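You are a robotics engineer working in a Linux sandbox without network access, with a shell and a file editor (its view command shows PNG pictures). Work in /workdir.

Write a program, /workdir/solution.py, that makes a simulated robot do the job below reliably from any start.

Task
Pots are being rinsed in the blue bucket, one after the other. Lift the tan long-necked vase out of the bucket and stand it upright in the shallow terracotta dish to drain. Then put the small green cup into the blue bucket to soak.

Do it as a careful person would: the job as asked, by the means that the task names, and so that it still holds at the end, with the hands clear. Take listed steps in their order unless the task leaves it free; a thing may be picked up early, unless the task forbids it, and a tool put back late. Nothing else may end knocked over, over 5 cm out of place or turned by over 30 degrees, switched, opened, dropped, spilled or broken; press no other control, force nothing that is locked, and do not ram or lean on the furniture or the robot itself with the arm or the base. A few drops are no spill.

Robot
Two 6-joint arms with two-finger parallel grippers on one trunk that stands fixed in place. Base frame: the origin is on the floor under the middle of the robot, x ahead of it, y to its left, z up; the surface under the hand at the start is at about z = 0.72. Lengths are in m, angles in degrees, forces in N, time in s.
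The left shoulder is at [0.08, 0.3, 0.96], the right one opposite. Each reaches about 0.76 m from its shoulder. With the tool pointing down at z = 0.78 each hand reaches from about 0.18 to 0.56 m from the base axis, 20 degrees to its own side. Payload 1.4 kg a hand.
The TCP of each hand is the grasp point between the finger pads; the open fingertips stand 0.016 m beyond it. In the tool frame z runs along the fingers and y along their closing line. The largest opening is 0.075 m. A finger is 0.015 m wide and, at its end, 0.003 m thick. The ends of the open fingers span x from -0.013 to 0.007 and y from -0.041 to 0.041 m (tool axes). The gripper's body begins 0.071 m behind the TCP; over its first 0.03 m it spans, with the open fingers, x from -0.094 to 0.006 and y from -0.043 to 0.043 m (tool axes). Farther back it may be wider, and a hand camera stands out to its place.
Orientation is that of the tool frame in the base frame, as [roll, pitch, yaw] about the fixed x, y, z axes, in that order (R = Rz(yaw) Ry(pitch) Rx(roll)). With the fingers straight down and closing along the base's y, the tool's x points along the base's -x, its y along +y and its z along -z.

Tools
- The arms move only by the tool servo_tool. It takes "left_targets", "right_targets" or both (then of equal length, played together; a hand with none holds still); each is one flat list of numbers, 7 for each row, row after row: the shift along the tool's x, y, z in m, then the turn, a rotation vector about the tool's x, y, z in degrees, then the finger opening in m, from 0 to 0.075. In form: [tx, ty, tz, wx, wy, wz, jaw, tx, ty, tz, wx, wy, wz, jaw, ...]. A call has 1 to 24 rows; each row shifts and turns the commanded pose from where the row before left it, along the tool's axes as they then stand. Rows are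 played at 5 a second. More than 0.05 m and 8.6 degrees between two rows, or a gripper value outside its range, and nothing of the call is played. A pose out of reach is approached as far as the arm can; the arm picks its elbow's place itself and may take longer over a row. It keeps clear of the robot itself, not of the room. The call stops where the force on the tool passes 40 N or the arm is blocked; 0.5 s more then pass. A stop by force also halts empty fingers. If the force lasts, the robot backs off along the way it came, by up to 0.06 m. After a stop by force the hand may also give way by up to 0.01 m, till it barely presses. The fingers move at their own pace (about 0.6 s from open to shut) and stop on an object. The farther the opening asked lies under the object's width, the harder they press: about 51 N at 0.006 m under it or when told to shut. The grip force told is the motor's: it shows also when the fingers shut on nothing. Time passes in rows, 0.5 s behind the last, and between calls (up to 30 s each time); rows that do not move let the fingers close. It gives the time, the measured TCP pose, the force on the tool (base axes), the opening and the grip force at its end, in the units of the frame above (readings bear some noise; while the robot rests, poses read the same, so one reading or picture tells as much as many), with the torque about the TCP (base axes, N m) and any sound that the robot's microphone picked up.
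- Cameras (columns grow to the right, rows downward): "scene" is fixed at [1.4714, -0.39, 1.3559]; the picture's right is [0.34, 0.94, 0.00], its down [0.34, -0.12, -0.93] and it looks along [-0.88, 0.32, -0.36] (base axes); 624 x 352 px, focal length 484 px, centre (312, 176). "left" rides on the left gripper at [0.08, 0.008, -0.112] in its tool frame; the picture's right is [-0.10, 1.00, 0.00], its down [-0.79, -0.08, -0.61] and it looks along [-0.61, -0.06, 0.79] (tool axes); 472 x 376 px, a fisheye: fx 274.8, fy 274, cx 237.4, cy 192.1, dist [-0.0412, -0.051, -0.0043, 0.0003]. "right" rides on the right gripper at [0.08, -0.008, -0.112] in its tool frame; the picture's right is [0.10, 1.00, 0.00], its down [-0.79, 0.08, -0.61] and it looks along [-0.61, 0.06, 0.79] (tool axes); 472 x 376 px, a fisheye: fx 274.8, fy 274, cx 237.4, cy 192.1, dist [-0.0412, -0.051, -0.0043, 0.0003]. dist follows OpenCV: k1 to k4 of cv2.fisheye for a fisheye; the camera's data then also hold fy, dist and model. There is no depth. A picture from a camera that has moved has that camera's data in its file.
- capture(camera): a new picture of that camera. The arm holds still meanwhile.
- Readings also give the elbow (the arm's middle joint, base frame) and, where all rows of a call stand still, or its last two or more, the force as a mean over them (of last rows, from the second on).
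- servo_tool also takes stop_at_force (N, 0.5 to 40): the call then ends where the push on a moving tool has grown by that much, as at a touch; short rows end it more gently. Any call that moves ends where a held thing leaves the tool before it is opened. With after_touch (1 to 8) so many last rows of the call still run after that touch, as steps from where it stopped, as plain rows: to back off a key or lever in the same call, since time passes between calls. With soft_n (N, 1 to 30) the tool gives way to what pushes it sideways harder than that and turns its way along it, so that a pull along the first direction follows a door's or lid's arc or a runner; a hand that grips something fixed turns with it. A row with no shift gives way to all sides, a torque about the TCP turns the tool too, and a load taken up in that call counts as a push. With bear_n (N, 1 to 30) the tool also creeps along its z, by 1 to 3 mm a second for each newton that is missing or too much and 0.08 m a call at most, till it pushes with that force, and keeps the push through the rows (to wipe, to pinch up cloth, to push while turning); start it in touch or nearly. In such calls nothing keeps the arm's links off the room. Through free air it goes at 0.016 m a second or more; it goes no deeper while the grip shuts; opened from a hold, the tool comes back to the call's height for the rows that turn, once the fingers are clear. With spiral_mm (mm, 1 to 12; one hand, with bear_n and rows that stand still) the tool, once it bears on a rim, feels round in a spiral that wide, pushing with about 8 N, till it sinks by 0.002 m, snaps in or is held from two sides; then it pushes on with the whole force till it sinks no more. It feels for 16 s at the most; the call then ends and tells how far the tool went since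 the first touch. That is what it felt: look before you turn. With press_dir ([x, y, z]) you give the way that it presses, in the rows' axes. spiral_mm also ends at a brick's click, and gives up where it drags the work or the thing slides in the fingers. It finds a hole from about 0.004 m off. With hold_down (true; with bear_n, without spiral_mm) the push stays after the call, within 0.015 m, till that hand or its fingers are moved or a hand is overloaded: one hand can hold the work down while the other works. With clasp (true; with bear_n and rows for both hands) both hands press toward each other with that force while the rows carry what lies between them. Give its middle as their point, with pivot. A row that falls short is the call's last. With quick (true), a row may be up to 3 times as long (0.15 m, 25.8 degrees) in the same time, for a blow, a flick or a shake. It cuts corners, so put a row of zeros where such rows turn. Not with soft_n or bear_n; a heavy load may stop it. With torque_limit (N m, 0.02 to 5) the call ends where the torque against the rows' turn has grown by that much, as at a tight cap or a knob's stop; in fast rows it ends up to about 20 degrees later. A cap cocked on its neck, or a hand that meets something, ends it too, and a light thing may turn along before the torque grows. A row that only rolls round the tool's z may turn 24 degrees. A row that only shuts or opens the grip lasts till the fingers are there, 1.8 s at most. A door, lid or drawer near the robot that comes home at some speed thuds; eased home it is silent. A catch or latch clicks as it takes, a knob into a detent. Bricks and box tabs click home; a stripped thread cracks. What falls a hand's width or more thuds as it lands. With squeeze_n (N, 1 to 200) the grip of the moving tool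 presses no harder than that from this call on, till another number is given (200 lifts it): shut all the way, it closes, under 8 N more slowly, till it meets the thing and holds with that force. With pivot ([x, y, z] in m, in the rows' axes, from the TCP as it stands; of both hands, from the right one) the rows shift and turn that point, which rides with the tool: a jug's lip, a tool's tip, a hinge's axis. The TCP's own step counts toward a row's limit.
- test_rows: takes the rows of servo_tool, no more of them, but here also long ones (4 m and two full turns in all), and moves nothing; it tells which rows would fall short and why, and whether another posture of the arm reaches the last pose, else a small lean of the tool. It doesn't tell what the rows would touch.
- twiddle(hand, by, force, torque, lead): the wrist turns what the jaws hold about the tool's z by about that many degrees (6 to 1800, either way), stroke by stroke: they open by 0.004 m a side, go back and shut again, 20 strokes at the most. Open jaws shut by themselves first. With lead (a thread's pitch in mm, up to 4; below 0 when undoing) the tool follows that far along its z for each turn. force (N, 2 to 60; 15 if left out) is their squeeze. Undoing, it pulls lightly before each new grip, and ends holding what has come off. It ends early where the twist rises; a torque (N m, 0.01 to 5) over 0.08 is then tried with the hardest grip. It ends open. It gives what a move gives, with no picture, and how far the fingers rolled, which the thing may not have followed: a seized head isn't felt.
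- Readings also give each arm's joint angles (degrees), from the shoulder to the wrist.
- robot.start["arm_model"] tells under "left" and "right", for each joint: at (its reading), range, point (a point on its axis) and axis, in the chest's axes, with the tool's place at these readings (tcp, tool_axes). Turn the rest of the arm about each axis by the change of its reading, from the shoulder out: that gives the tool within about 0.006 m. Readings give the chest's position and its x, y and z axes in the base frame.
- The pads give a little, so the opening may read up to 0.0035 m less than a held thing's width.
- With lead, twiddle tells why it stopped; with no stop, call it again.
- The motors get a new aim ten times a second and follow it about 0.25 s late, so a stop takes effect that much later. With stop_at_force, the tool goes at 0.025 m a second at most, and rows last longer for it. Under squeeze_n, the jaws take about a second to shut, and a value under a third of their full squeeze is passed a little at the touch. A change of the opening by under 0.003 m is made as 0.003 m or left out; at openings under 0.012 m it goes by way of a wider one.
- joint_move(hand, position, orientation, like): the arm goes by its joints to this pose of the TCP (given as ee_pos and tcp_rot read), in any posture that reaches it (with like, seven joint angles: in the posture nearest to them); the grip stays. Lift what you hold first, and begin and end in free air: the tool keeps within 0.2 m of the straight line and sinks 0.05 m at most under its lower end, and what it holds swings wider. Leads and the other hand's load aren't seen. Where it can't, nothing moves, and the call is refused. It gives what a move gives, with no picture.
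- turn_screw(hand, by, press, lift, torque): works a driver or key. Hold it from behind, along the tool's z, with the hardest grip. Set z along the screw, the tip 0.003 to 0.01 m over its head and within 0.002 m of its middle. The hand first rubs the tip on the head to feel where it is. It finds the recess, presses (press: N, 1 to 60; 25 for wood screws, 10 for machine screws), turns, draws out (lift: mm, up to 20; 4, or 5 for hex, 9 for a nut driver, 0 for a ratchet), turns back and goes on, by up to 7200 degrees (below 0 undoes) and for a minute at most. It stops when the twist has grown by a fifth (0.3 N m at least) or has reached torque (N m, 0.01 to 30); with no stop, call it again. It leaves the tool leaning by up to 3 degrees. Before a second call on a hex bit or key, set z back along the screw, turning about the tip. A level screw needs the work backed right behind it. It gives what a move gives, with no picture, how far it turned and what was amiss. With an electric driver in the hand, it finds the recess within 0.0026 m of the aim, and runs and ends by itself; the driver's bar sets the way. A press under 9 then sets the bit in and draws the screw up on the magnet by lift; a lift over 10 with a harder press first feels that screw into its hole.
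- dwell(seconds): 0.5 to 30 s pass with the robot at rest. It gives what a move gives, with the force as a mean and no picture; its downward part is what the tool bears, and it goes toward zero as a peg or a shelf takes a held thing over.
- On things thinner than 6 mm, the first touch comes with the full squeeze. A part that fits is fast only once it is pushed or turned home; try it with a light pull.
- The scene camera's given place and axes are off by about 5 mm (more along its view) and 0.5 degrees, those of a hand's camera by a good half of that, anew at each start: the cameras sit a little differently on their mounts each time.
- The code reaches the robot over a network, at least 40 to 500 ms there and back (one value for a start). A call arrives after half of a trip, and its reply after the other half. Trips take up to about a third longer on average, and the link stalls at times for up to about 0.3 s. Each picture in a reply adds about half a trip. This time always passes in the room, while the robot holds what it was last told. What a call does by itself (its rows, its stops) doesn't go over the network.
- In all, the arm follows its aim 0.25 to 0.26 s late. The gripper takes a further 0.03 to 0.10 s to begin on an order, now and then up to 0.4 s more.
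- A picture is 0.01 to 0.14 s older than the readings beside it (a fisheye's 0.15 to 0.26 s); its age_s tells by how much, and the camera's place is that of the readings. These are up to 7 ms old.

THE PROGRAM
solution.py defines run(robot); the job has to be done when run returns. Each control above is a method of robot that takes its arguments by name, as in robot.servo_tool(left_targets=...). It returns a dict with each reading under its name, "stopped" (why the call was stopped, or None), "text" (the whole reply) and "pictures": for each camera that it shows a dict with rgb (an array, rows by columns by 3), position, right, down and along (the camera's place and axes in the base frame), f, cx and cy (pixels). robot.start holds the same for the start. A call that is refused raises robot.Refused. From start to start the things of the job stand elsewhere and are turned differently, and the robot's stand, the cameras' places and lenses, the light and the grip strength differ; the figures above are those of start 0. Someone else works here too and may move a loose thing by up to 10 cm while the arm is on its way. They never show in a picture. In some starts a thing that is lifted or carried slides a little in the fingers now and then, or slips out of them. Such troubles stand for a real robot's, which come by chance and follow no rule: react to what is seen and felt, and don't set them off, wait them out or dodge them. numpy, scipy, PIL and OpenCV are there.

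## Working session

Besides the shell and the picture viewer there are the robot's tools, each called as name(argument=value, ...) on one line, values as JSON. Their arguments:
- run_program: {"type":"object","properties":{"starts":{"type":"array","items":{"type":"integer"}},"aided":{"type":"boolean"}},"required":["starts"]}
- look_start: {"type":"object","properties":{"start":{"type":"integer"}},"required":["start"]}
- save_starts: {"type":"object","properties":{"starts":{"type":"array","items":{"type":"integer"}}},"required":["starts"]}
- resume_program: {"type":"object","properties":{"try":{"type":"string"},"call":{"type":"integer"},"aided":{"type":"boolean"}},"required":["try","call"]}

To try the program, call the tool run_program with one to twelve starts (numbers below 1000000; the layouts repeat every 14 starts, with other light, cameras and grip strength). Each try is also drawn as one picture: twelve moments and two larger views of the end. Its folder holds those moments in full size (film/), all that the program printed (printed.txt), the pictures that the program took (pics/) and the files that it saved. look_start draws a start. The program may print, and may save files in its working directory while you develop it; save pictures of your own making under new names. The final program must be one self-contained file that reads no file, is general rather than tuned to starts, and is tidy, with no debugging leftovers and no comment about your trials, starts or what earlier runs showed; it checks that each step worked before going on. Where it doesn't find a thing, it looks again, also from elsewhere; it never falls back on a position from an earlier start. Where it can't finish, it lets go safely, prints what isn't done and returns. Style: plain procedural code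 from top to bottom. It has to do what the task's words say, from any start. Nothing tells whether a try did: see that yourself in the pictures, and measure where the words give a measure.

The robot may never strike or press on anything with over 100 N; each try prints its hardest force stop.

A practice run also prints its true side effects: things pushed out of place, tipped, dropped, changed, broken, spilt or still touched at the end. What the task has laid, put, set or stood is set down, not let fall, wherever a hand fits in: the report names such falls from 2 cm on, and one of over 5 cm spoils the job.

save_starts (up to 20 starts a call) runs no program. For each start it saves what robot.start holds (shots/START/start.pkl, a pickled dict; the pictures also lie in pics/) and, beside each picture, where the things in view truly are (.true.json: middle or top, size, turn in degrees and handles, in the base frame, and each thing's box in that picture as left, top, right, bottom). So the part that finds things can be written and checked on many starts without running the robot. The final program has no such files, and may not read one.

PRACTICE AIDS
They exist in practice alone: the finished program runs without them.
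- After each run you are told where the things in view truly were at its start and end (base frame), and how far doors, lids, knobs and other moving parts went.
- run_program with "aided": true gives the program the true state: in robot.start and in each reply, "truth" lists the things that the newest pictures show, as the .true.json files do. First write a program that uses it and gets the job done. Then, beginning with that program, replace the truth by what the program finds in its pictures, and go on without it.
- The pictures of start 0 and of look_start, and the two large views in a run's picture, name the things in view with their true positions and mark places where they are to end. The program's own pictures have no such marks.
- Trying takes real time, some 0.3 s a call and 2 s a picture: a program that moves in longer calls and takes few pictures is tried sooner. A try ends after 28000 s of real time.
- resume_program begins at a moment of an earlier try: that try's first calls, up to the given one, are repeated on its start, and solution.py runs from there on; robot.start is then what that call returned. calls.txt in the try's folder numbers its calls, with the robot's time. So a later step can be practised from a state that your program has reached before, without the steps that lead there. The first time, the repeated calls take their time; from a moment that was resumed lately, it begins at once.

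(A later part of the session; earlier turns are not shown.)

```bash
cd /workdir && for s in 4 5 6 7; do echo == $s; sed 's/  */ /g' runs/007_start$s/trace.txt | cut -c1-140 | grep -v -E "lift_vase|lower_until|approach/settle l|travel/" | grep -E "find|fit|set_jaw|tub\(|dish\(|park|STOP|TEXT|sink_cup r"; done
```

```text
== 4
start vase(0.550 0.010 z0.722 t2) dish(0.491 0.226 z0.720 t0) cup(0.689 -0.122 z0.720 t0) tub(0.550 0.012 z0.720 t0)
 find BUCKET: [0.553 0.003 0.72 ] err [ 3. -9. 0.] ax [0. 0.] e0.79 f0.63 d4.5
 find DISH: [0.483 0.224 0.72 ] err [-8. -2. -0.] ax [-0. 0.] e0.84 f1.00 d5.3
 2 2.7 grasp_vase/set_jaw l 0.398 0.303 0.885 lag 0 -0 0 o0.0751 Fz-0
 find BUCKET: [ 0.55 -0.015 0.731] err [ 2. -21. 11.] ax [1.7 5.2] e0.71 f0.72 d2.5
 find NECK: [0.554 0.011 0.732] err [ 3. -2. 7.] ax [-1. -1.8] e0.50 f0.66 d19.9
 find BUCKET: [0.554 0.009 0.733] err [ 1. -3. 13.] ax [-2.2 -0.3] e0.73 f0.85 d1.3
 find NECK: [0.546 0.009 0.735] err [-4. -3. 10.] ax [ 0.1 -1.1] e0.70 f0.81 d5.8
 find BUCKET: [0.546 0.003 0.731] err [-4. -8. 11.] ax [-0.3 0.9] e0.75 f0.86 d1.0
 find NECK: [0.547 0.004 0.734] err [-4. -7. 9.] ax [-0.5 -0.6] e0.96 f1.00 d2.1
 find BUCKET: [ 0.593 -0.099 0.724] err [ 42. -111. 4.] ax [-0.8 0.2] e0.47 f0.93 d28.8
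 find NECK: [0.546 0.005 0.734] err [-5. -6. 9.] ax [-0.7 -1.1] e0.94 f0.99 d2.1
 22 28.7 grasp_vase/set_jaw l 0.546 0.000 0.905 lag -2 1 -7 o0.0351 Fz2 vase(0.548 0.008 z0.722 t2)
 find BUCKET: [0.553 0.004 0.72 ] err [ 3. -8. 0.] ax [0. 0.] e0.66 f0.61 d4.5
 find DISH: [0.484 0.223 0.72 ] err [-7. -3. -0.] ax [-0. 0.] e0.80 f1.00 d5.3
 find DISH: [0.483 0.223 0.72 ] err [-8. -3. -0.] ax [-0. 0.] e0.81 f1.00 d5.3
 find DISH: [0.478 0.227 0.72 ] err [-13. 1. -0.] ax [-0. 0.] e0.96 f1.00 d5.2
 find DISH: [0.481 0.224 0.72 ] err [-10. -2. 0.] ax [-0. 0.] e0.87 f1.00 d5.4
 59 75.2 stand_vase/set_jaw l 0.476 0.225 0.906 lag -2 2 -7 o0.0751 Fz2 vase(0.476 0.228 z0.727 t0)
 61 78.8 park/rise_to l 0.433 0.233 0.991 lag 2 0 5 o0.0751 Fz-4
 62 81.3 park l 0.304 0.374 1.021 lag -1 -0 3 o0.0751 Fz-2
 find CUP: [ 0.687 -0.13 0.719] err [-2. -8. -1.] ax [ 0. -0.] e0.87 f0.96 d4.0
 find BUCKET: [0.547 0.005 0.721] err [ 2. -9. 1.] ax [0. 0.] e0.84 f0.78 d4.5
 64 83.9 grasp_cup/set_jaw r 0.398 -0.301 0.884 lag -0 0 -0 o0.0751 Fz-1
 find CUP: [ 0.697 -0.117 0.725] err [8. 5. 5.] ax [-0.3 0.9] e0.85 f1.00 d3.9
 find CUP: [ 0.693 -0.116 0.728] err [4. 6. 8.] ax [-1. 0.8] e0.99 f1.00 d1.1
 find CUP: [ 0.692 -0.116 0.726] err [3. 7. 6.] ax [-0.4 0.6] e0.94 f0.98 d0.9
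 74 97.1 grasp_cup/set_jaw r 0.690 -0.116 0.786 lag -1 2 -7 o0.0489 Fz1 cup(0.688 -0.121 z0.720 t1)
 75 98.8 sink_cup r 0.680 -0.118 0.788 lag 8 4 21 o0.0489 Fz-2 cup(0.676 -0.124 z0.720 t4)
 fit CUP: [ 0.498 -0.02 0.907] err [1. 7. 6.] ax [0.9 1.6] e0.85 f0.98 d1.0
 find BUCKET: [0.541 0.023 0.73 ] err [-2. 9. 10.] ax [ 1.4 -0.1] e0.60 f0.92 d2.6
 fit CUP: [0.558 0.031 0.897] err [1. 8. 6.] ax [0.4 1.1] e0.84 f0.97 d1.1
 find BUCKET: [0.554 0.022 0.725] err [7. 9. 5.] ax [-1.1 0.7] e0.72 f0.96 d2.2
 fit CUP: [0.561 0.032 0.829] err [2. 8. 6.] ax [0.5 1.3] e0.82 f0.98 d1.2
 find BUCKET: [0.544 0.019 0.727] err [-1. 2. 7.] ax [ 0.6 -2.2] e0.60 f0.87 d3.0
 fit CUP: [0.556 0.019 0.832] err [3. 5. 6.] ax [1.1 1.8] e0.86 f0.98 d1.1
 find BUCKET: [0.547 0.013 0.727] err [2. 2. 7.] ax [0.1 1.8] e0.65 f0.92 d1.4
 fit CUP: [0.559 0.025 0.831] err [2. 9. 5.] ax [1.2 1.4] e0.89 f0.98 d1.1
 find BUCKET: [0.546 0.021 0.726] err [1. 7. 6.] ax [-0. 0.3] e0.64 f0.89 d1.5
 fit CUP: [0.557 0.029 0.831] err [2. 9. 5.] ax [0.9 1.1] e0.89 f0.98 d1.1
 find BUCKET: [0.55 0.024 0.725] err [3. 9. 5.] ax [-1.4 -0.7] e0.60 f0.88 d1.5
113 144.1 sink_cup r 0.561 0.030 0.799 lag 1 0 -4 o0.0489 Fz1 cup(0.557 0.022 z0.731 t6)
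114 145.8 sink_cup/set_jaw r 0.561 0.030 0.800 lag 0 0 -5 o0.0548 Fz1 cup(0.551 0.016 z0.724 t1) tub(0.548 0.019 z0.720 t0)
115 146.8 sink_cup r 0.562 0.030 0.799 lag -1 -1 -7 o0.0548 Fz0 cup(0.549 0.014 z0.724 t0)
116 147.9 sink_cup r 0.558 0.027 0.799 lag 1 1 3 o0.0548 Fz0
117 149.4 sink_cup r 0.559 0.028 0.819 lag 2 2 14 o0.0548 Fz-2
118 151.1 sink_cup r 0.562 0.029 0.870 lag 0 2 12 o0.0548 Fz-1
119 153.4 sink_cup r 0.561 0.030 0.977 lag -1 1 -6 o0.0548 Fz-2
120 154.5 park/rise_to r 0.562 0.031 0.992 lag -2 0 -8 o0.0548 Fz-0
121 159.2 park r 0.301 -0.370 1.013 lag -3 0 -1 o0.0548 Fz1
== 5
start vase(0.433 -0.082 z0.722 t2) dish(0.481 0.129 z0.720 t0) cup(0.603 -0.163 z0.720 t0) tub(0.433 -0.080 z0.720 t0)
 find BUCKET: [ 0.415 -0.071 0.72 ] err [-18. 9. 0.] ax [-0. -0.] e0.75 f0.82 d4.0
 find DISH: [0.453 0.149 0.72 ] err [-28. 20. 0.] ax [-0. 0.] e0.98 f1.00 d4.4
 2 2.7 grasp_vase/set_jaw l 0.398 0.300 0.885 lag -0 0 0 o0.0749 Fz0
 find BUCKET: [ 0.43 -0.093 0.732] err [ -2. -11. 12.] ax [0.3 1.1] e0.84 f0.82 d2.0
 find NECK: [ 0.43 -0.084 0.737] err [-4. -4. 12.] ax [-0.9 -0.9] e0.95 f0.99 d5.9
 find BUCKET: [ 0.433 -0.089 0.731] err [-2. -7. 11.] ax [-1.5 1.4] e0.81 f0.85 d1.5
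 find NECK: [ 0.43 -0.085 0.734] err [-4. -5. 9.] ax [-0.3 -1.3] e1.00 f0.99 d3.9
 find BUCKET: [ 0.43 -0.103 0.73 ] err [ -3. -24. 10.] ax [-0.4 -0.6] e0.61 f0.88 d5.3
 find NECK: [ 0.43 -0.091 0.735] err [-5. -8. 10.] ax [-0.9 0.2] e0.98 f1.00 d1.9
 13 18.4 grasp_vase/set_jaw l 0.431 -0.090 0.906 lag 2 -0 -2 o0.0347 Fz1 vase(0.431 -0.084 z0.722 t3)
 find BUCKET: [ 0.415 -0.071 0.72 ] err [-18. 9. 0.] ax [-0. -0.] e0.71 f0.81 d4.0
 find DISH: [0.455 0.147 0.72 ] err [-26. 18. 0.] ax [-0. 0.] e0.89 f1.00 d4.5
 find DISH: [0.456 0.147 0.72 ] err [-25. 18. 0.] ax [-0. 0.] e0.88 f1.00 d4.5
 find DISH: [0.457 0.146 0.72 ] err [-24. 17. 0.] ax [-0. 0.] e0.76 f1.00 d4.7
 find DISH: [0.457 0.146 0.72 ] err [-24. 17. 0.] ax [-0. 0.] e0.76 f1.00 d4.7
 53 65.0 stand_vase/set_jaw l 0.473 0.110 0.904 lag -3 3 -10 o0.0745 Fz0 vase(0.472 0.113 z0.727 t0)
 55 68.4 park/rise_to l 0.435 0.130 0.992 lag -1 -0 6 o0.0745 Fz-2
 56 71.4 park l 0.302 0.372 1.024 lag -1 -0 2 o0.0745 Fz-2
 find CUP: [ 0.586 -0.156 0.72 ] err [-17. 7. -0.] ax [ 0. -0.] e0.85 f0.99 d3.5
 find BUCKET: [ 0.411 -0.071 0.721] err [-20. 8. 1.] ax [-0. -0.] e0.80 f0.97 d4.0
 58 73.6 grasp_cup/set_jaw r 0.399 -0.303 0.884 lag -0 0 -0 o0.0749 Fz0
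 find CUP: [ 0.606 -0.154 0.735] err [ 4. 8. 15.] ax [ 0.3 -1.5] e0.94 f1.00 d3.3
 find CUP: [ 0.604 -0.158 0.73 ] err [ 1. 4. 10.] ax [-0.2 -1.7] e0.89 f1.00 d1.5
 find CUP: [ 0.603 -0.163 0.728] err [ 1. -0. 8.] ax [ 1.6 -0.6] e0.82 f0.99 d1.0
 70 87.4 grasp_cup/set_jaw r 0.602 -0.162 0.790 lag 0 -1 -5 o0.0476 Fz2 cup(0.603 -0.162 z0.720 t0)
 71 89.0 sink_cup r 0.592 -0.164 0.795 lag 10 2 20 o0.0476 Fz-3 cup(0.591 -0.165 z0.722 t3)
 fit CUP: [ 0.387 -0.126 0.906] err [-3. 4. 9.] ax [-0.6 -0.5] e0.85 f1.00 d1.1
 find BUCKET: [ 0.434 -0.076 0.734] err [ 1. 4. 14.] ax [-1.5 0.9] e0.92 f0.95 d1.7
 fit CUP: [ 0.441 -0.064 0.899] err [-4. 6. 10.] ax [-0.9 0.6] e0.81 f1.00 d1.2
 find BUCKET: [ 0.433 -0.066 0.727] err [ 0. 11. 7.] ax [-1. -1.1] e0.82 f0.86 d2.2
 fit CUP: [ 0.44 -0.064 0.832] err [-5. 5. 10.] ax [-1.4 0.4] e0.95 f0.99 d1.0
 find BUCKET: [ 0.427 -0.072 0.728] err [-6. 6. 8.] ax [-1.3 -0.9] e0.81 f0.87 d1.2
 fit CUP: [ 0.436 -0.066 0.834] err [-6. 3. 10.] ax [-1. 0.5] e0.88 f0.99 d1.1
 find BUCKET: [ 0.424 -0.075 0.729] err [-7. 4. 9.] ax [-0.4 -0.2] e0.84 f0.96 d1.2
 95 117.2 sink_cup r 0.436 -0.066 0.802 lag 2 1 -1 o0.0476 Fz0 cup(0.443 -0.071 z0.730 t3)
 96 118.2 sink_cup r 0.436 -0.066 0.798 lag 2 1 -1 o0.0476 Fz2 cup(0.443 -0.071 z0.727 t3)
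 97 119.2 sink_cup r 0.436 -0.065 0.795 lag 1 1 -2 o0.0480 Fz1 cup(0.443 -0.070 z0.724 t3)
 98 120.2 sink_cup r 0.437 -0.065 0.794 lag 0 1 -5 o0.0480 Fz3 cup(0.443 -0.070 z0.723 t3)
 99 121.8 sink_cup/set_jaw r 0.437 -0.065 0.793 lag -0 1 -4 o0.0538 Fz3 cup(0.446 -0.068 z0.724 t0) tub(0.434 -0.077 z0.720 t0)
100 122.8 sink_cup r 0.437 -0.064 0.794 lag -1 -0 3 o0.0538 Fz-3
101 124.0 sink_cup r 0.434 -0.068 0.811 lag 1 2 6 o0.0538 Fz-3 cup(0.445 -0.067 z0.724 t0) tub(0.433 -0.077 z0.720 t0)
102 125.2 sink_cup r 0.435 -0.065 0.832 lag 2 2 7 o0.0538 Fz-2
103 126.8 sink_cup r 0.436 -0.065 0.872 lag 2 2 8 o0.0538 Fz-2
104 129.0 sink_cup r 0.437 -0.065 0.963 lag 1 1 8 o0.0538 Fz-3
105 130.2 park/rise_to r 0.438 -0.064 0.990 lag -0 0 8 o0.0538 Fz-2
106 133.6 park r 0.302 -0.372 1.028 lag -2 -0 0 o0.0538 Fz-0
== 6
start vase(0.500 0.010 z0.722 t2) dish(0.475 0.401 z0.720 t0) cup(0.604 -0.227 z0.720 t0) tub(0.500 0.012 z0.720 t0)
 find BUCKET: [0.497 0.009 0.721] err [-3. -3. 1.] ax [-0. -0.] e0.89 f0.88 d4.3
 find DISH: [0.454 0.405 0.72 ] err [-21. 4. 0.] ax [-0. -0.] e0.41 f0.64 d6.3
 2 3.0 grasp_vase/set_jaw l 0.397 0.303 0.885 lag 0 -0 0 o0.0750 Fz-0
 find BUCKET: [0.499 0.012 0.716] err [ 1. 1. -4.] ax [1.3 0.5] e0.83 f0.74 d2.5
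 find NECK: [0.506 0.016 0.723] err [ 5. 3. -2.] ax [-0.8 -1.8] e0.93 f0.98 d5.4
 find BUCKET: [0.509 0.019 0.719] err [ 7. 5. -1.] ax [-1.1 -1.3] e0.82 f0.88 d1.3
 find NECK: [0.506 0.014 0.722] err [ 6. 2. -3.] ax [-0.2 -1.1] e0.97 f1.00 d4.2
 find BUCKET: [ 0.539 -0.074 0.711] err [ 39. -83. -10.] ax [-0. 2.5] e0.44 f0.94 d28.8
 find NECK: [0.509 0.01 0.722] err [ 7. -1. -3.] ax [-1.1 -0.3] e0.99 f1.00 d2.1
 13 20.2 grasp_vase/set_jaw l 0.507 0.010 0.893 lag 0 -1 -3 o0.0355 Fz2 vase(0.501 0.012 z0.723 t2)
 find BUCKET: [0.497 0.009 0.721] err [-3. -3. 1.] ax [-0. -0.] e0.89 f0.87 d4.3
 find DISH: [0.453 0.406 0.72 ] err [-22. 5. -0.] ax [-0. -0.] e0.41 f0.64 d6.3
 find DISH: [0.453 0.406 0.72 ] err [-22. 5. -0.] ax [-0. -0.] e0.41 f0.64 d6.3
 find DISH: [0.462 0.404 0.72 ] err [-13. 3. -0.] ax [-0. -0.] e0.35 f0.62 d7.9
 find DISH: [0.459 0.404 0.72 ] err [-16. 3. 0.] ax [-0. -0.] e0.34 f0.62 d7.7
 52 74.4 stand_vase/set_jaw l 0.467 0.409 0.898 lag -2 -2 -3 o0.0750 Fz-1 vase(0.465 0.408 z0.727 t0)
 54 78.1 park/rise_to l 0.427 0.398 0.991 lag 0 -1 4 o0.0750 Fz-3
 55 80.1 park l 0.301 0.373 1.021 lag 0 -1 2 o0.0750 Fz-3
 find CUP: [ 0.602 -0.227 0.72 ] err [-2. 0. -0.] ax [0. 0.] e0.87 f0.97 d4.1
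 find BUCKET: [0.497 0.009 0.721] err [-3. -3. 1.] ax [-0. -0.] e0.93 f0.98 d4.3
 57 82.9 grasp_cup/set_jaw r 0.397 -0.302 0.884 lag -0 0 0 o0.0750 Fz-1
 find CUP: [ 0.6 -0.229 0.715] err [-4. -2. -5.] ax [-0.4 0.9] e0.90 f1.00 d3.5
 find CUP: NONE
 find CUP: [ 0.651 -0.144 0.713] err [-1. -1. -7.] ax [0.9 0.4] e0.99 f0.99 d2.2
 find CUP: [ 0.649 -0.144 0.719] err [-3. -1. -1.] ax [ 0.6 -0.1] e0.99 f1.00 d3.3
 find CUP: [ 0.654 -0.143 0.717] err [ 2. -0. -3.] ax [0.4 0.1] e1.00 f1.00 d1.3
 find CUP: [ 0.655 -0.142 0.717] err [ 3. 1. -3.] ax [0.6 0.1] e0.86 f0.99 d0.9
 79 111.2 grasp_cup/set_jaw r 0.651 -0.144 0.774 lag -1 -2 -5 o0.0488 Fz1
 80 112.9 sink_cup r 0.639 -0.148 0.777 lag 11 2 22 o0.0488 Fz-3 cup(0.639 -0.147 z0.719 t3)
 fit CUP: [ 0.47 -0.009 0.902] err [ 4. 1. -4.] ax [-0.2 1.3] e0.77 f0.99 d1.2
 find BUCKET: [0.502 0.01 0.719] err [ 2. -1. -1.] ax [-0.1 0.8] e0.76 f0.85 d2.5
 fit CUP: [0.52 0.027 0.886] err [ 4. 2. -3.] ax [-0.5 1.2] e0.78 f0.99 d1.2
 find BUCKET: [0.507 0.017 0.717] err [ 6. 4. -3.] ax [-0.6 -0.5] e0.90 f0.90 d2.0
 fit CUP: [0.52 0.026 0.821] err [ 5. 1. -3.] ax [0. 1.] e0.74 f0.99 d1.3
 find BUCKET: [0.504 0.014 0.717] err [ 3. 0. -3.] ax [-0.5 -1. ] e0.78 f0.91 d1.3
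 fit CUP: [0.519 0.022 0.822] err [ 6. -1. -3.] ax [ 0.8 -0.5] e0.85 f1.00 d1.2
 find BUCKET: [0.503 0.012 0.717] err [ 3. -1. -3.] ax [ 0.2 -0.5] e0.73 f0.96 d1.3
104 145.8 sink_cup r 0.517 0.020 0.789 lag 2 2 -2 o0.0484 Fz1 cup(0.515 0.021 z0.733 t2)
105 147.0 sink_cup r 0.516 0.019 0.785 lag 3 2 -2 o0.0484 Fz2 cup(0.515 0.021 z0.729 t2)
106 148.2 sink_cup r 0.518 0.021 0.784 lag 1 0 -6 o0.0484 Fz2 cup(0.516 0.022 z0.729 t2) tub(0.501 0.011 z0.720 t0)
107 150.3 sink_cup/set_jaw r 0.518 0.021 0.785 lag 2 0 -6 o0.0544 Fz0 cup(0.516 0.019 z0.724 t0) tub(0.505 0.014 z0.720 t0)
108 151.5 sink_cup r 0.518 0.021 0.785 lag 0 -1 -3 o0.0544 Fz1
109 152.8 sink_cup r 0.514 0.018 0.784 lag 3 1 13 o0.0544 Fz-3 cup(0.515 0.018 z0.724 t0) tub(0.504 0.013 z0.720 t0)
110 154.4 sink_cup r 0.516 0.019 0.822 lag 4 1 11 o0.0544 Fz-2
111 155.9 sink_cup r 0.517 0.018 0.860 lag 3 2 11 o0.0544 Fz-2
112 158.3 sink_cup r 0.519 0.021 0.953 lag 0 1 8 o0.0544 Fz-1
113 159.6 park/rise_to r 0.519 0.021 1.004 lag 0 1 -6 o0.0544 Fz0
114 164.0 park r 0.302 -0.371 1.014 lag -2 0 -0 o0.0544 Fz1
== 7
start vase(0.384 0.018 z0.722 t2) dish(0.414 0.227 z0.720 t0) cup(0.563 -0.106 z0.720 t0) tub(0.384 0.020 z0.720 t0)
 find BUCKET: [0.4 0.021 0.72 ] err [16. 1. -0.] ax [-0. 0.] e0.73 f0.86 d3.8
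 find DISH: [0.423 0.233 0.72 ] err [ 9. 6. -0.] ax [-0. 0.] e0.66 f1.00 d4.7
 2 2.7 grasp_vase/set_jaw l 0.398 0.297 0.884 lag 0 0 0 o0.0749 Fz0
 find BUCKET: [0.384 0.003 0.727] err [ 1. -13. 7.] ax [0.7 2.8] e0.71 f0.72 d2.6
 find NECK: [0.39 0.016 0.73 ] err [ 4. -4. 5.] ax [-0.9 -1.1] e0.90 f0.99 d5.1
 find BUCKET: [0.385 0.017 0.728] err [ 1. -4. 8.] ax [-0.2 -0.7] e0.78 f0.85 d1.4
 find NECK: [0.389 0.012 0.732] err [ 3. -7. 7.] ax [-0.9 -0.7] e0.98 f1.00 d3.7
 find BUCKET: [0.386 0.009 0.728] err [ 1. -11. 8.] ax [-0.2 -0.2] e0.58 f0.85 d2.0
 find NECK: [0.388 0.01 0.731] err [ 2. -8. 6.] ax [-1.1 -0. ] e0.97 f1.00 d1.9
 12 18.1 grasp_vase/set_jaw l 0.387 0.009 0.903 lag 1 -2 0 o0.0343 Fz0
 find BUCKET: [0.4 0.021 0.72 ] err [16. 1. -0.] ax [-0. 0.] e0.73 f0.86 d3.8
 find DISH: [0.423 0.233 0.72 ] err [ 9. 6. -0.] ax [-0. 0.] e0.70 f1.00 d4.7
 find DISH: [0.423 0.233 0.72 ] err [ 9. 6. -0.] ax [-0. 0.] e0.67 f1.00 d4.7
 find DISH: [0.417 0.238 0.72 ] err [ 3. 11. 0.] ax [-0. 0.] e0.68 f1.00 d4.6
 find DISH: [0.417 0.238 0.72 ] err [ 3. 11. 0.] ax [-0. 0.] e0.66 f1.00 d4.6
 48 63.1 stand_vase/set_jaw l 0.400 0.226 0.897 lag -1 1 -0 o0.0749 Fz-1 vase(0.400 0.226 z0.727 t0)
 50 66.7 park/rise_to l 0.361 0.235 0.991 lag -1 1 3 o0.0749 Fz-3
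 51 69.3 park l 0.301 0.370 1.022 lag -1 2 2 o0.0749 Fz-2
 find CUP: [ 0.575 -0.103 0.719] err [12. 3. -1.] ax [0. 0.] e0.87 f0.99 d3.3
 find BUCKET: [0.4 0.021 0.72 ] err [16. 1. 0.] ax [0. 0.] e0.80 f0.99 d3.8
 53 71.8 grasp_cup/set_jaw r 0.397 -0.303 0.883 lag 0 0 0 o0.0749 Fz0
 find CUP: [ 0.577 -0.094 0.739] err [13. 13. 19.] ax [-1. 1.4] e0.99 f1.00 d3.1
 find CUP: [ 0.568 -0.088 0.735] err [ 5. 17. 15.] ax [-0.8 -0.5] e0.93 f1.00 d1.4
 find CUP: [ 0.565 -0.09 0.733] err [ 2. 17. 13.] ax [-0.3 0.6] e0.80 f1.00 d1.0
 64 85.7 grasp_cup/set_jaw r 0.561 -0.092 0.792 lag -1 2 -4 o0.0476 Fz1 cup(0.563 -0.105 z0.720 t0)
 65 87.3 sink_cup r 0.552 -0.095 0.799 lag 8 5 18 o0.0476 Fz-4 cup(0.551 -0.109 z0.725 t3)
 fit CUP: [ 0.354 -0.018 0.907] err [-3. 21. 15.] ax [-1.3 0.9] e0.79 f0.99 d1.2
 find BUCKET: [0.383 0.045 0.738] err [-2. 24. 18.] ax [-0.4 -0.9] e0.85 f0.97 d2.0
 fit CUP: [0.396 0.055 0.903] err [-5. 23. 15.] ax [-1.3 -0. ] e0.86 f0.97 d1.1
 find BUCKET: [0.382 0.051 0.734] err [-3. 29. 14.] ax [-0.3 -2. ] e0.84 f0.83 d2.2
 fit CUP: [0.394 0.058 0.84 ] err [-4. 21. 16.] ax [-0.6 -0.2] e0.82 f0.97 d1.2
 find BUCKET: [0.38 0.042 0.735] err [-6. 20. 15.] ax [-1.2 -1.5] e0.85 f0.88 d1.3
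 fit CUP: [0.39 0.053 0.844] err [-5. 20. 18.] ax [-1.1 -0.3] e0.82 f0.97 d1.2
 find BUCKET: [0.377 0.037 0.737] err [-7. 17. 17.] ax [-0.2 0.1] e0.80 f0.97 d1.3
 89 117.8 sink_cup r 0.390 0.049 0.809 lag 1 1 -1 o0.0476 Fz1 cup(0.398 0.032 z0.732 t5)
 90 118.8 sink_cup r 0.389 0.048 0.806 lag 1 1 -1 o0.0476 Fz1 cup(0.397 0.031 z0.729 t5)
 91 120.0 sink_cup r 0.388 0.047 0.801 lag 2 2 -0 o0.0476 Fz1 cup(0.396 0.030 z0.724 t4)
 92 121.0 sink_cup r 0.389 0.048 0.800 lag 2 1 -4 o0.0476 Fz3 cup(0.397 0.031 z0.724 t5) tub(0.385 0.020 z0.720 t0)
 93 122.9 sink_cup/set_jaw r 0.391 0.051 0.801 lag 0 -1 -5 o0.0538 Fz3 cup(0.402 0.036 z0.724 t0) tub(0.389 0.023 z0.720 t0)
 94 124.0 sink_cup r 0.389 0.049 0.800 lag 0 -2 3 o0.0536 Fz-2 cup(0.402 0.035 z0.724 t0)
 95 125.3 sink_cup r 0.386 0.045 0.815 lag 3 2 8 o0.0538 Fz-2 cup(0.401 0.034 z0.724 t0) tub(0.388 0.021 z0.720 t0)
 96 126.6 sink_cup r 0.391 0.047 0.841 lag 2 2 8 o0.0538 Fz-2
 97 128.1 sink_cup r 0.390 0.048 0.879 lag 1 2 8 o0.0538 Fz-3
 98 130.4 sink_cup r 0.392 0.049 0.969 lag -1 2 9 o0.0538 Fz-2
 99 131.4 park/rise_to r 0.392 0.049 0.991 lag -2 1 8 o0.0538 Fz-1
100 135.7 park r 0.299 -0.370 1.026 lag 0 0 2 o0.0538 Fz-2
```

View /workdir/runs/007_start3/film.png

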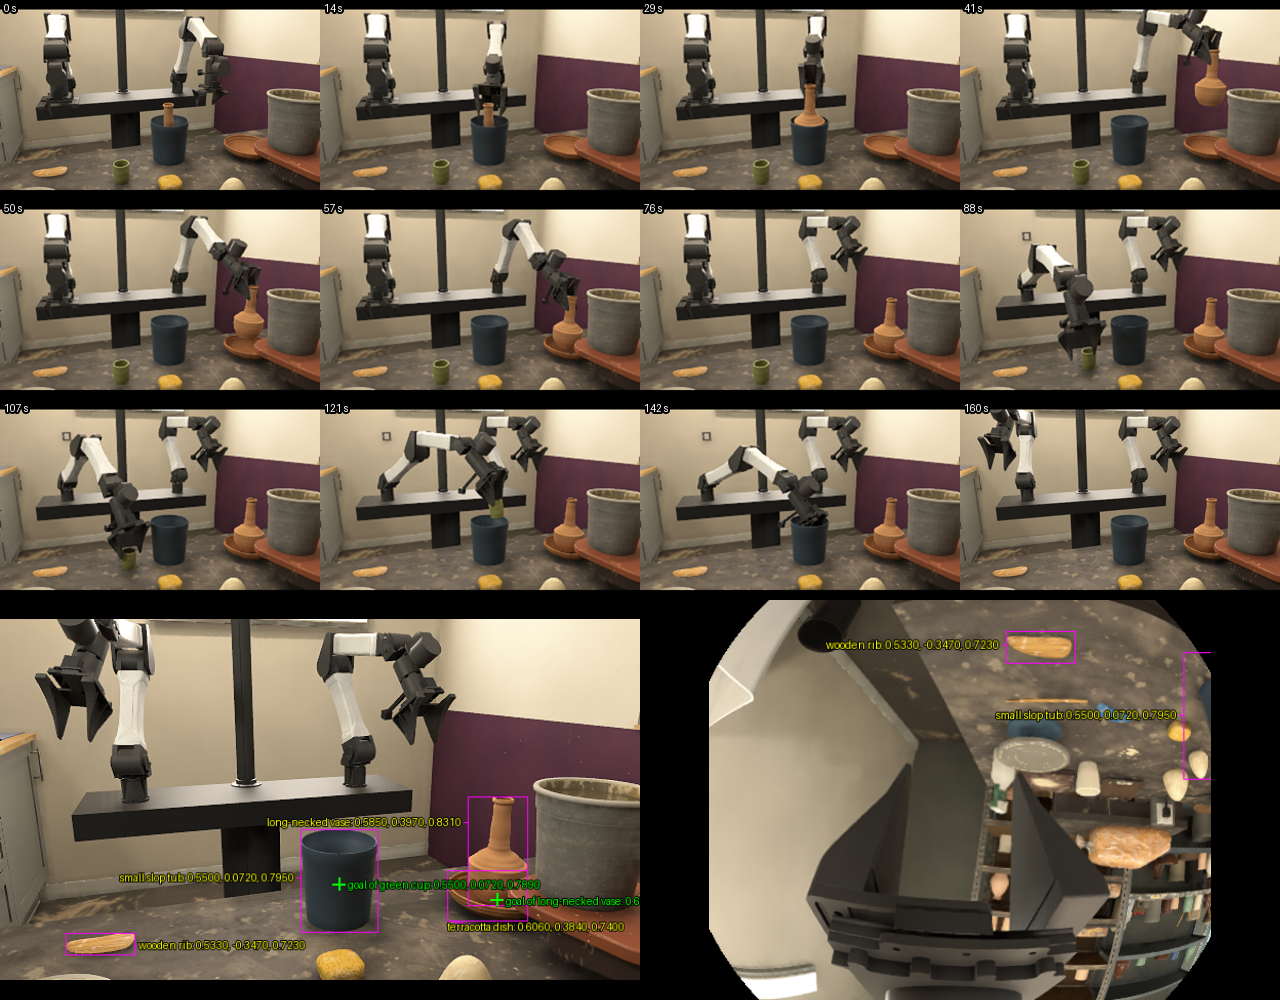

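run_program(starts=[8,9,10,11,12,13,14,15,16,17,18,19], aided=true)

```text
start 8: the program ran to its end; ended at 138 s after 104 calls; force stops 0; side effects: none; picture: runs/008_start8/film.png
truly, at the start (base frame, m): long-necked vase middle [0.441, -0.032, 0.829], turned -90.0 degrees; terracotta dish middle [0.465, 0.188, 0.74], turned -29.0 degrees; green cup middle [0.68, -0.141, 0.751], turned 72.0 degrees; small slop tub middle [0.441, -0.03, 0.795], turned -90.0 degrees; wooden rib middle [0.424, -0.449, 0.723], turned -90.0 degrees; rubber kidney rib middle [0.62, -0.282, 0.723], turned -110.0 degrees; wooden modeling stick middle [0.586, -0.44, 0.724], turned -85.0 degrees; water pail middle [0.728, 0.358, 0.907], turned -90.0 degrees; banding wheel head middle [0.721, -0.47, 0.796], turned to -0.0 degrees (shut 0.0, open 360.0); banding wheel middle [0.721, -0.47, 0.749], turned -90.0 degrees; throwing sponge middle [0.68, -0.04, 0.732]; wheel speed knob middle [0.722, 0.565, 0.836], turned to 0.0 degrees (shut 0.0, open 200.0)
truly, at the end (base frame, m): long-necked vase middle [0.455, 0.198, 0.831], turned -62.0 degrees; terracotta dish middle [0.465, 0.188, 0.74], turned -29.0 degrees; small slop tub middle [0.444, -0.027, 0.795], turned -90.0 degrees; wooden rib middle [0.424, -0.449, 0.723], turned -90.0 degrees; wooden modeling stick middle [0.586, -0.44, 0.724], turned -85.0 degrees; rubber kidney rib middle [0.62, -0.282, 0.723], turned -110.0 degrees; water pail middle [0.728, 0.358, 0.907], turned -90.0 degrees
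truly, parts that move: banding wheel head turns from 0 (shut) to 360 (open) degrees: -0 at the start, -0 to -0 on the way, -0 at the end; wheel speed knob turns from 0 (shut) to 200 (open) degrees: 0 at the start, 0 to 0 on the way, 0 at the end; mister trigger turns from 0 (shut) to 20 (open) degrees: -0 at the start, -0 to -0 on the way, -0 at the end

start 9: the program ran to its end; ended at 153 s after 108 calls; force stops 0; side effects: none; picture: runs/008_start9/film.png
truly, at the start (base frame, m): long-necked vase middle [0.442, -0.032, 0.829], turned -90.0 degrees; terracotta dish middle [0.571, 0.198, 0.74], turned -57.0 degrees; green cup middle [0.612, -0.182, 0.751], turned 45.0 degrees; small slop tub middle [0.442, -0.03, 0.795], turned -90.0 degrees; wooden rib middle [0.425, -0.449, 0.723], turned -90.0 degrees; rubber kidney rib middle [0.621, -0.282, 0.723], turned -110.0 degrees; wooden modeling stick middle [0.587, -0.44, 0.724], turned -85.0 degrees; water pail middle [0.728, 0.358, 0.907], turned -90.0 degrees; banding wheel head middle [0.722, -0.47, 0.796], turned to -0.0 degrees (shut 0.0, open 360.0); banding wheel middle [0.722, -0.47, 0.749], turned -90.0 degrees; throwing sponge middle [0.68, -0.04, 0.732]; wheel speed knob middle [0.722, 0.565, 0.836], turned to 0.0 degrees (shut 0.0, open 200.0)
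truly, at the end (base frame, m): long-necked vase middle [0.592, 0.198, 0.831], turned -57.0 degrees; terracotta dish middle [0.571, 0.198, 0.74], turned -57.0 degrees; small slop tub middle [0.438, -0.028, 0.795], turned -90.0 degrees; wooden rib middle [0.425, -0.449, 0.723], turned -90.0 degrees; wooden modeling stick middle [0.587, -0.44, 0.724], turned -85.0 degrees
truly, parts that move: banding wheel head turns from 0 (shut) to 360 (open) degrees: -0 at the start, -0 to -0 on the way, -0 at the end; wheel speed knob turns from 0 (shut) to 200 (open) degrees: 0 at the start, 0 to 0 on the way, 0 at the end; mister trigger turns from 0 (shut) to 20 (open) degrees: -0 at the start, -0 to -0 on the way, -0 at the end

start 10: the program ran to its end; ended at 158 s after 105 calls; force stops 0; side effects: none; picture: runs/008_start10/film.png
truly, at the start (base frame, m): long-necked vase middle [0.416, -0.032, 0.829], turned -90.0 degrees; terracotta dish middle [0.499, 0.264, 0.74], turned -53.0 degrees; green cup middle [0.564, -0.145, 0.751], turned 74.0 degrees; small slop tub middle [0.416, -0.03, 0.795], turned -90.0 degrees; wooden rib middle [0.399, -0.449, 0.723], turned -90.0 degrees; rubber kidney rib middle [0.595, -0.282, 0.723], turned -110.0 degrees; wooden modeling stick middle [0.561, -0.44, 0.724], turned -85.0 degrees; water pail middle [0.678, 0.358, 0.907], turned -90.0 degrees; banding wheel head middle [0.696, -0.47, 0.796], turned to -0.0 degrees (shut 0.0, open 360.0); banding wheel middle [0.696, -0.47, 0.749], turned -90.0 degrees; throwing sponge middle [0.63, -0.04, 0.732]; wheel speed knob middle [0.672, 0.565, 0.836], turned to 0.0 degrees (shut 0.0, open 200.0); small porcelain lump middle [0.75, 0.101, 0.75]; wheel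 direction switch middle [0.653, 0.647, 0.828], turned to 14.0 degrees (shut 14.0, open -14.0)
truly, at the end (base frame, m): long-necked vase middle [0.496, 0.267, 0.831], turned -51.0 degrees; terracotta dish middle [0.499, 0.264, 0.74], turned -53.0 degrees; small slop tub middle [0.421, -0.028, 0.795], turned -91.0 degrees; wooden rib middle [0.399, -0.449, 0.723], turned -90.0 degrees; water pail middle [0.678, 0.358, 0.907], turned -90.0 degrees; wooden modeling stick middle [0.561, -0.44, 0.724], turned -85.0 degrees; rubber kidney rib middle [0.595, -0.282, 0.723], turned -110.0 degrees
truly, parts that move: banding wheel head turns from 0 (shut) to 360 (open) degrees: -0 at the start, -0 to -0 on the way, -0 at the end; wheel speed knob turns from 0 (shut) to 200 (open) degrees: 0 at the start, 0 to 0 on the way, 0 at the end; wheel direction switch turns from 14 (shut) to -14 (open) degrees: 14 at the start, 14 to 14 on the way, 14 at the end

start 11: the program ran to its end; ended at 158 s after 107 calls; force stops 0; side effects: none; picture: runs/008_start11/film.png
truly, at the start (base frame, m): long-necked vase middle [0.45, -0.035, 0.829], turned -90.0 degrees; terracotta dish middle [0.489, 0.305, 0.74], turned 57.0 degrees; green cup middle [0.568, -0.155, 0.751], turned -172.0 degrees; small slop tub middle [0.45, -0.033, 0.795], turned -90.0 degrees; wooden rib middle [0.433, -0.452, 0.723], turned -90.0 degrees; rubber kidney rib middle [0.629, -0.285, 0.723], turned -110.0 degrees; water pail middle [0.678, 0.308, 0.907], turned -90.0 degrees; wooden modeling stick middle [0.595, -0.443, 0.724], turned -85.0 degrees; throwing sponge middle [0.63, -0.09, 0.732]; wheel speed knob middle [0.672, 0.515, 0.836], turned to 0.0 degrees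 (shut 0.0, open 200.0); banding wheel head middle [0.73, -0.473, 0.796], turned to -0.0 degrees (shut 0.0, open 360.0); wheel direction switch middle [0.653, 0.597, 0.828], turned to 14.0 degrees (shut 14.0, open -14.0); banding wheel middle [0.73, -0.473, 0.749], turned -90.0 degrees; wheel power switch middle [0.638, 0.656, 0.828], turned to 14.0 degrees (shut 14.0, open -14.0)
truly, at the end (base frame, m): long-necked vase middle [0.463, 0.295, 0.831], turned -46.0 degrees; terracotta dish middle [0.489, 0.305, 0.74], turned 57.0 degrees; small slop tub middle [0.448, -0.029, 0.795], turned -92.0 degrees; wooden rib middle [0.433, -0.452, 0.723], turned -90.0 degrees; water pail middle [0.678, 0.308, 0.907], turned -90.0 degrees; wooden modeling stick middle [0.595, -0.443, 0.724], turned -85.0 degrees; wheel speed knob middle [0.672, 0.515, 0.836], turned to 0.0 degrees (shut 0.0, open 200.0)
truly, parts that move: wheel speed knob turns from 0 (shut) to 200 (open) degrees: 0 at the start, 0 to 0 on the way, 0 at the end; banding wheel head turns from 0 (shut) to 360 (open) degrees: -0 at the start, -0 to -0 on the way, -0 at the end; wheel direction switch turns from 14 (shut) to -14 (open) degrees: 14 at the start, 14 to 14 on the way, 14 at the end; wheel power switch turns from 14 (shut) to -14 (open) degrees: 14 at the start, 14 to 14 on the way, 14 at the end

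start 12: the program ran to its end; ended at 170 s after 103 calls; force stops 0; side effects: none; picture: runs/008_start12/film.png
truly, at the start (base frame, m): long-necked vase middle [0.5, 0.02, 0.829], turned -90.0 degrees; terracotta dish middle [0.519, 0.24, 0.74], turned -163.0 degrees; green cup middle [0.609, -0.227, 0.751], turned 95.0 degrees; small slop tub middle [0.5, 0.022, 0.795], turned -90.0 degrees; wooden rib middle [0.483, -0.397, 0.723], turned -90.0 degrees; wooden modeling stick middle [0.645, -0.388, 0.724], turned -85.0 degrees; rubber kidney rib middle [0.679, -0.23, 0.723], turned -110.0 degrees; water pail middle [0.728, 0.358, 0.907], turned -90.0 degrees; banding wheel head middle [0.78, -0.418, 0.796], turned to -0.0 degrees (shut 0.0, open 360.0); throwing sponge middle [0.68, -0.04, 0.732]; wheel speed knob middle [0.722, 0.565, 0.836], turned to 0.0 degrees (shut 0.0, open 200.0); banding wheel middle [0.78, -0.418, 0.749], turned -90.0 degrees
truly, at the end (base frame, m): long-necked vase middle [0.497, 0.239, 0.831], turned -65.0 degrees; terracotta dish middle [0.519, 0.24, 0.74], turned -163.0 degrees; small slop tub middle [0.502, 0.025, 0.795], turned -94.0 degrees; wooden rib middle [0.483, -0.397, 0.723], turned -90.0 degrees; water pail middle [0.728, 0.358, 0.907], turned -90.0 degrees
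truly, parts that move: banding wheel head turns from 0 (shut) to 360 (open) degrees: -0 at the start, -0 to -0 on the way, -0 at the end; wheel speed knob turns from 0 (shut) to 200 (open) degrees: 0 at the start, 0 to 0 on the way, 0 at the end; mister trigger turns from 0 (shut) to 20 (open) degrees: -0 at the start, -0 to -0 on the way, -0 at the end

start 13: the program ran to its end; ended at 142 s after 110 calls; force stops 0; side effects: none; picture: runs/008_start13/film.png
truly, at the start (base frame, m): long-necked vase middle [0.5, -0.01, 0.829], turned -90.0 degrees; terracotta dish middle [0.595, 0.199, 0.74], turned -97.0 degrees; green cup middle [0.618, -0.117, 0.751], turned -3.0 degrees; small slop tub middle [0.5, -0.008, 0.795], turned -90.0 degrees; wooden rib middle [0.483, -0.427, 0.723], turned -90.0 degrees; wooden modeling stick middle [0.645, -0.418, 0.724], turned -85.0 degrees; rubber kidney rib middle [0.679, -0.26, 0.723], turned -110.0 degrees; water pail middle [0.728, 0.358, 0.907], turned -90.0 degrees; throwing sponge middle [0.68, -0.04, 0.732]; wheel speed knob middle [0.722, 0.565, 0.836], turned to 0.0 degrees (shut 0.0, open 200.0); banding wheel head middle [0.78, -0.448, 0.796], turned to -0.0 degrees (shut 0.0, open 360.0); banding wheel middle [0.78, -0.448, 0.749], turned -90.0 degrees
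truly, at the end (base frame, m): long-necked vase middle [0.591, 0.205, 0.831], turned -65.0 degrees; terracotta dish middle [0.595, 0.199, 0.74], turned -97.0 degrees; small slop tub middle [0.5, -0.008, 0.795], turned -90.0 degrees; wooden rib middle [0.483, -0.427, 0.723], turned -90.0 degrees; water pail middle [0.728, 0.358, 0.907], turned -90.0 degrees
truly, parts that move: wheel speed knob turns from 0 (shut) to 200 (open) degrees: 0 at the start, 0 to 0 on the way, 0 at the end; banding wheel head turns from 0 (shut) to 360 (open) degrees: -0 at the start, -0 to -0 on the way, -0 at the end

start 14: the program ran to its end; ended at 147 s after 113 calls; force stops 0; side effects: none; picture: runs/008_start14/film.png
truly, at the start (base frame, m): long-necked vase middle [0.439, -0.032, 0.829], turned -90.0 degrees; terracotta dish middle [0.471, 0.285, 0.74], turned -75.0 degrees; green cup middle [0.608, -0.14, 0.751], turned -13.0 degrees; small slop tub middle [0.439, -0.03, 0.795], turned -90.0 degrees; wooden rib middle [0.422, -0.449, 0.723], turned -90.0 degrees; rubber kidney rib middle [0.618, -0.282, 0.723], turned -110.0 degrees; wooden modeling stick middle [0.584, -0.44, 0.724], turned -85.0 degrees; water pail middle [0.728, 0.358, 0.907], turned -90.0 degrees; banding wheel head middle [0.719, -0.47, 0.796], turned to -0.0 degrees (shut 0.0, open 360.0); banding wheel middle [0.719, -0.47, 0.749], turned -90.0 degrees; throwing sponge middle [0.68, -0.04, 0.732]; wheel speed knob middle [0.722, 0.565, 0.836], turned to 0.0 degrees (shut 0.0, open 200.0)
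truly, at the end (base frame, m): long-necked vase middle [0.458, 0.268, 0.831], turned -52.0 degrees; terracotta dish middle [0.471, 0.285, 0.74], turned -75.0 degrees; small slop tub middle [0.443, -0.029, 0.795], turned -91.0 degrees; wooden rib middle [0.422, -0.449, 0.723], turned -90.0 degrees; wooden modeling stick middle [0.584, -0.44, 0.724], turned -85.0 degrees; rubber kidney rib middle [0.618, -0.282, 0.723], turned -110.0 degrees; water pail middle [0.728, 0.358, 0.907], turned -90.0 degrees
truly, parts that move: banding wheel head turns from 0 (shut) to 360 (open) degrees: -0 at the start, -0 to -0 on the way, -0 at the end; wheel speed knob turns from 0 (shut) to 200 (open) degrees: 0 at the start, 0 to 0 on the way, 0 at the end

start 15: the program ran to its end; ended at 150 s after 102 calls; force stops 0; side effects: none; picture: runs/008_start15/film.png
truly, at the start (base frame, m): long-necked vase middle [0.45, -0.001, 0.829], turned -90.0 degrees; terracotta dish middle [0.416, 0.343, 0.74], turned -22.0 degrees; green cup middle [0.641, -0.112, 0.751], turned -72.0 degrees; small slop tub middle [0.45, 0.001, 0.795], turned -90.0 degrees; wooden rib middle [0.433, -0.418, 0.723], turned -90.0 degrees; wooden modeling stick middle [0.595, -0.409, 0.724], turned -85.0 degrees; rubber kidney rib middle [0.629, -0.251, 0.723], turned -110.0 degrees; water pail middle [0.678, 0.358, 0.907], turned -90.0 degrees; banding wheel head middle [0.73, -0.439, 0.796], turned to -0.0 degrees (shut 0.0, open 360.0); throwing sponge middle [0.63, -0.04, 0.732]; wheel speed knob middle [0.672, 0.565, 0.836], turned to 0.0 degrees (shut 0.0, open 200.0); banding wheel middle [0.73, -0.439, 0.749], turned -90.0 degrees; small porcelain lump middle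 [0.75, 0.101, 0.75]; wheel direction switch middle [0.653, 0.647, 0.828], turned to 14.0 degrees (shut 14.0, open -14.0)
truly, at the end (base frame, m): long-necked vase middle [0.398, 0.359, 0.831], turned -42.0 degrees; terracotta dish middle [0.416, 0.343, 0.74], turned -22.0 degrees; small slop tub middle [0.448, 0.0, 0.795], turned -89.0 degrees; wooden rib middle [0.433, -0.418, 0.723], turned -90.0 degrees; water pail middle [0.678, 0.358, 0.907], turned -90.0 degrees; wooden modeling stick middle [0.595, -0.409, 0.724], turned -85.0 degrees
truly, parts that move: banding wheel head turns from 0 (shut) to 360 (open) degrees: -0 at the start, -0 to -0 on the way, -0 at the end; wheel speed knob turns from 0 (shut) to 200 (open) degrees: 0 at the start, 0 to 0 on the way, 0 at the end; wheel direction switch turns from 14 (shut) to -14 (open) degrees: 14 at the start, 14 to 14 on the way, 14 at the end

start 16: the program ran to its end; ended at 227 s after 142 calls; force stops 0; side effects: something was spilt; picture: runs/008_start16/film.png
truly, at the start (base frame, m): long-necked vase middle [0.45, 0.017, 0.829], turned -90.0 degrees; terracotta dish middle [0.404, 0.234, 0.74], turned -30.0 degrees; green cup middle [0.583, -0.138, 0.751], turned -8.0 degrees; small slop tub middle [0.45, 0.019, 0.795], turned -90.0 degrees; wooden rib middle [0.433, -0.4, 0.723], turned -90.0 degrees; wooden modeling stick middle [0.595, -0.391, 0.724], turned -85.0 degrees; water pail middle [0.678, 0.358, 0.907], turned -90.0 degrees; rubber kidney rib middle [0.629, -0.233, 0.723], turned -110.0 degrees; banding wheel head middle [0.73, -0.421, 0.796], turned to -0.0 degrees (shut 0.0, open 360.0); throwing sponge middle [0.63, -0.04, 0.732]; wheel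 speed knob middle [0.672, 0.565, 0.836], turned to 0.0 degrees (shut 0.0, open 200.0); banding wheel middle [0.73, -0.421, 0.749], turned -90.0 degrees; small porcelain lump middle [0.75, 0.101, 0.75]; wheel direction switch middle [0.653, 0.647, 0.828], turned to 14.0 degrees (shut 14.0, open -14.0)
truly, at the end (base frame, m): long-necked vase middle [0.404, 0.224, 0.831], turned -67.0 degrees; terracotta dish middle [0.404, 0.234, 0.74], turned -29.0 degrees; small slop tub middle [0.446, 0.036, 0.795], turned -88.0 degrees; wooden rib middle [0.433, -0.4, 0.723], turned -90.0 degrees; water pail middle [0.678, 0.358, 0.907], turned -90.0 degrees; wooden modeling stick middle [0.595, -0.391, 0.724], turned -85.0 degrees
truly, parts that move: banding wheel head turns from 0 (shut) to 360 (open) degrees: -0 at the start, -0 to -0 on the way, -0 at the end; wheel speed knob turns from 0 (shut) to 200 (open) degrees: 0 at the start, 0 to 0 on the way, 0 at the end; wheel direction switch turns from 14 (shut) to -14 (open) degrees: 14 at the start, 14 to 14 on the way, 14 at the end

start 17: the program ran to its end; ended at 170 s after 125 calls; force stops 0; side effects: none; picture: runs/008_start17/film.png
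truly, at the start (base frame, m): long-necked vase middle [0.55, 0.07, 0.829], turned -90.0 degrees; terracotta dish middle [0.606, 0.384, 0.74], turned 15.0 degrees; green cup middle [0.651, -0.124, 0.751], turned 56.0 degrees; small slop tub middle [0.55, 0.072, 0.795], turned -90.0 degrees; wooden rib middle [0.533, -0.347, 0.723], turned -90.0 degrees; wooden modeling stick middle [0.695, -0.338, 0.724], turned -85.0 degrees; rubber kidney rib middle [0.729, -0.18, 0.723], turned -110.0 degrees; water pail middle [0.778, 0.408, 0.907], turned -90.0 degrees; banding wheel head middle [0.83, -0.368, 0.796], turned to -0.0 degrees (shut 0.0, open 360.0)
truly, at the end (base frame, m): long-necked vase middle [0.612, 0.371, 0.831], turned -63.0 degrees; terracotta dish middle [0.606, 0.384, 0.74], turned 15.0 degrees; small slop tub middle [0.548, 0.07, 0.795], turned -90.0 degrees; wooden rib middle [0.533, -0.347, 0.723], turned -90.0 degrees
truly, parts that move: banding wheel head turns from 0 (shut) to 360 (open) degrees: -0 at the start, -0 to -0 on the way, -0 at the end

start 18: the program ran to its end; ended at 169 s after 114 calls; force stops 0; side effects: none; picture: runs/008_start18/film.png
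truly, at the start (base frame, m): long-necked vase middle [0.55, 0.01, 0.829], turned -90.0 degrees; terracotta dish middle [0.491, 0.226, 0.74], turned -75.0 degrees; green cup middle [0.689, -0.122, 0.751], turned 138.0 degrees; small slop tub middle [0.55, 0.012, 0.795], turned -90.0 degrees; wooden rib middle [0.533, -0.407, 0.723], turned -90.0 degrees; wooden modeling stick middle [0.695, -0.398, 0.724], turned -85.0 degrees; rubber kidney rib middle [0.729, -0.24, 0.723], turned -110.0 degrees; water pail middle [0.778, 0.358, 0.907], turned -90.0 degrees; throwing sponge middle [0.73, -0.04, 0.732]
truly, at the end (base frame, m): long-necked vase middle [0.482, 0.232, 0.831], turned -68.0 degrees; terracotta dish middle [0.491, 0.226, 0.74], turned -75.0 degrees; small slop tub middle [0.55, 0.012, 0.795], turned -91.0 degrees; wooden rib middle [0.533, -0.407, 0.723], turned -90.0 degrees
truly, parts that move: wheel speed knob turns from 0 (shut) to 200 (open) degrees: 0 at the start, 0 to 0 on the way, 0 at the end; banding wheel head turns from 0 (shut) to 360 (open) degrees: -0 at the start, -0 to -0 on the way, -0 at the end

start 19: the program ran to its end; ended at 161 s after 97 calls; force stops 0; side effects: none; picture: runs/008_start19/film.png
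truly, at the start (base frame, m): long-necked vase middle [0.433, -0.082, 0.829], turned -90.0 degrees; terracotta dish middle [0.481, 0.129, 0.74], turned 19.0 degrees; green cup middle [0.603, -0.163, 0.751], turned -121.0 degrees; small slop tub middle [0.433, -0.08, 0.795], turned -90.0 degrees; wooden rib middle [0.416, -0.499, 0.723], turned -90.0 degrees; rubber kidney rib middle [0.612, -0.332, 0.723], turned -110.0 degrees; wooden modeling stick middle [0.578, -0.49, 0.724], turned -85.0 degrees; water pail middle [0.728, 0.308, 0.907], turned -90.0 degrees; throwing sponge middle [0.68, -0.09, 0.732]; wheel speed knob middle [0.722, 0.515, 0.836], turned to 0.0 degrees (shut 0.0, open 200.0); banding wheel head middle [0.713, -0.52, 0.796], turned to -0.0 degrees (shut 0.0, open 360.0); banding wheel middle [0.713, -0.52, 0.749], turned -90.0 degrees; wheel direction switch middle [0.703, 0.597, 0.828], turned to 14.0 degrees (shut 14.0, open -14.0)
truly, at the end (base frame, m): long-necked vase middle [0.474, 0.133, 0.831], turned -66.0 degrees; terracotta dish middle [0.481, 0.129, 0.74], turned 19.0 degrees; small slop tub middle [0.438, -0.076, 0.795], turned -92.0 degrees; wooden rib middle [0.416, -0.499, 0.723], turned -90.0 degrees; wooden modeling stick middle [0.578, -0.49, 0.724], turned -85.0 degrees; rubber kidney rib middle [0.612, -0.332, 0.723], turned -110.0 degrees; water pail middle [0.728, 0.308, 0.907], turned -90.0 degrees
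truly, parts that move: wheel speed knob turns from 0 (shut) to 200 (open) degrees: 0 at the start, 0 to 0 on the way, 0 at the end; banding wheel head turns from 0 (shut) to 360 (open) degrees: -0 at the start, -0 to -0 on the way, -0 at the end; wheel direction switch turns from 14 (shut) to -14 (open) degrees: 14 at the start, 14 to 14 on the way, 14 at the end
```

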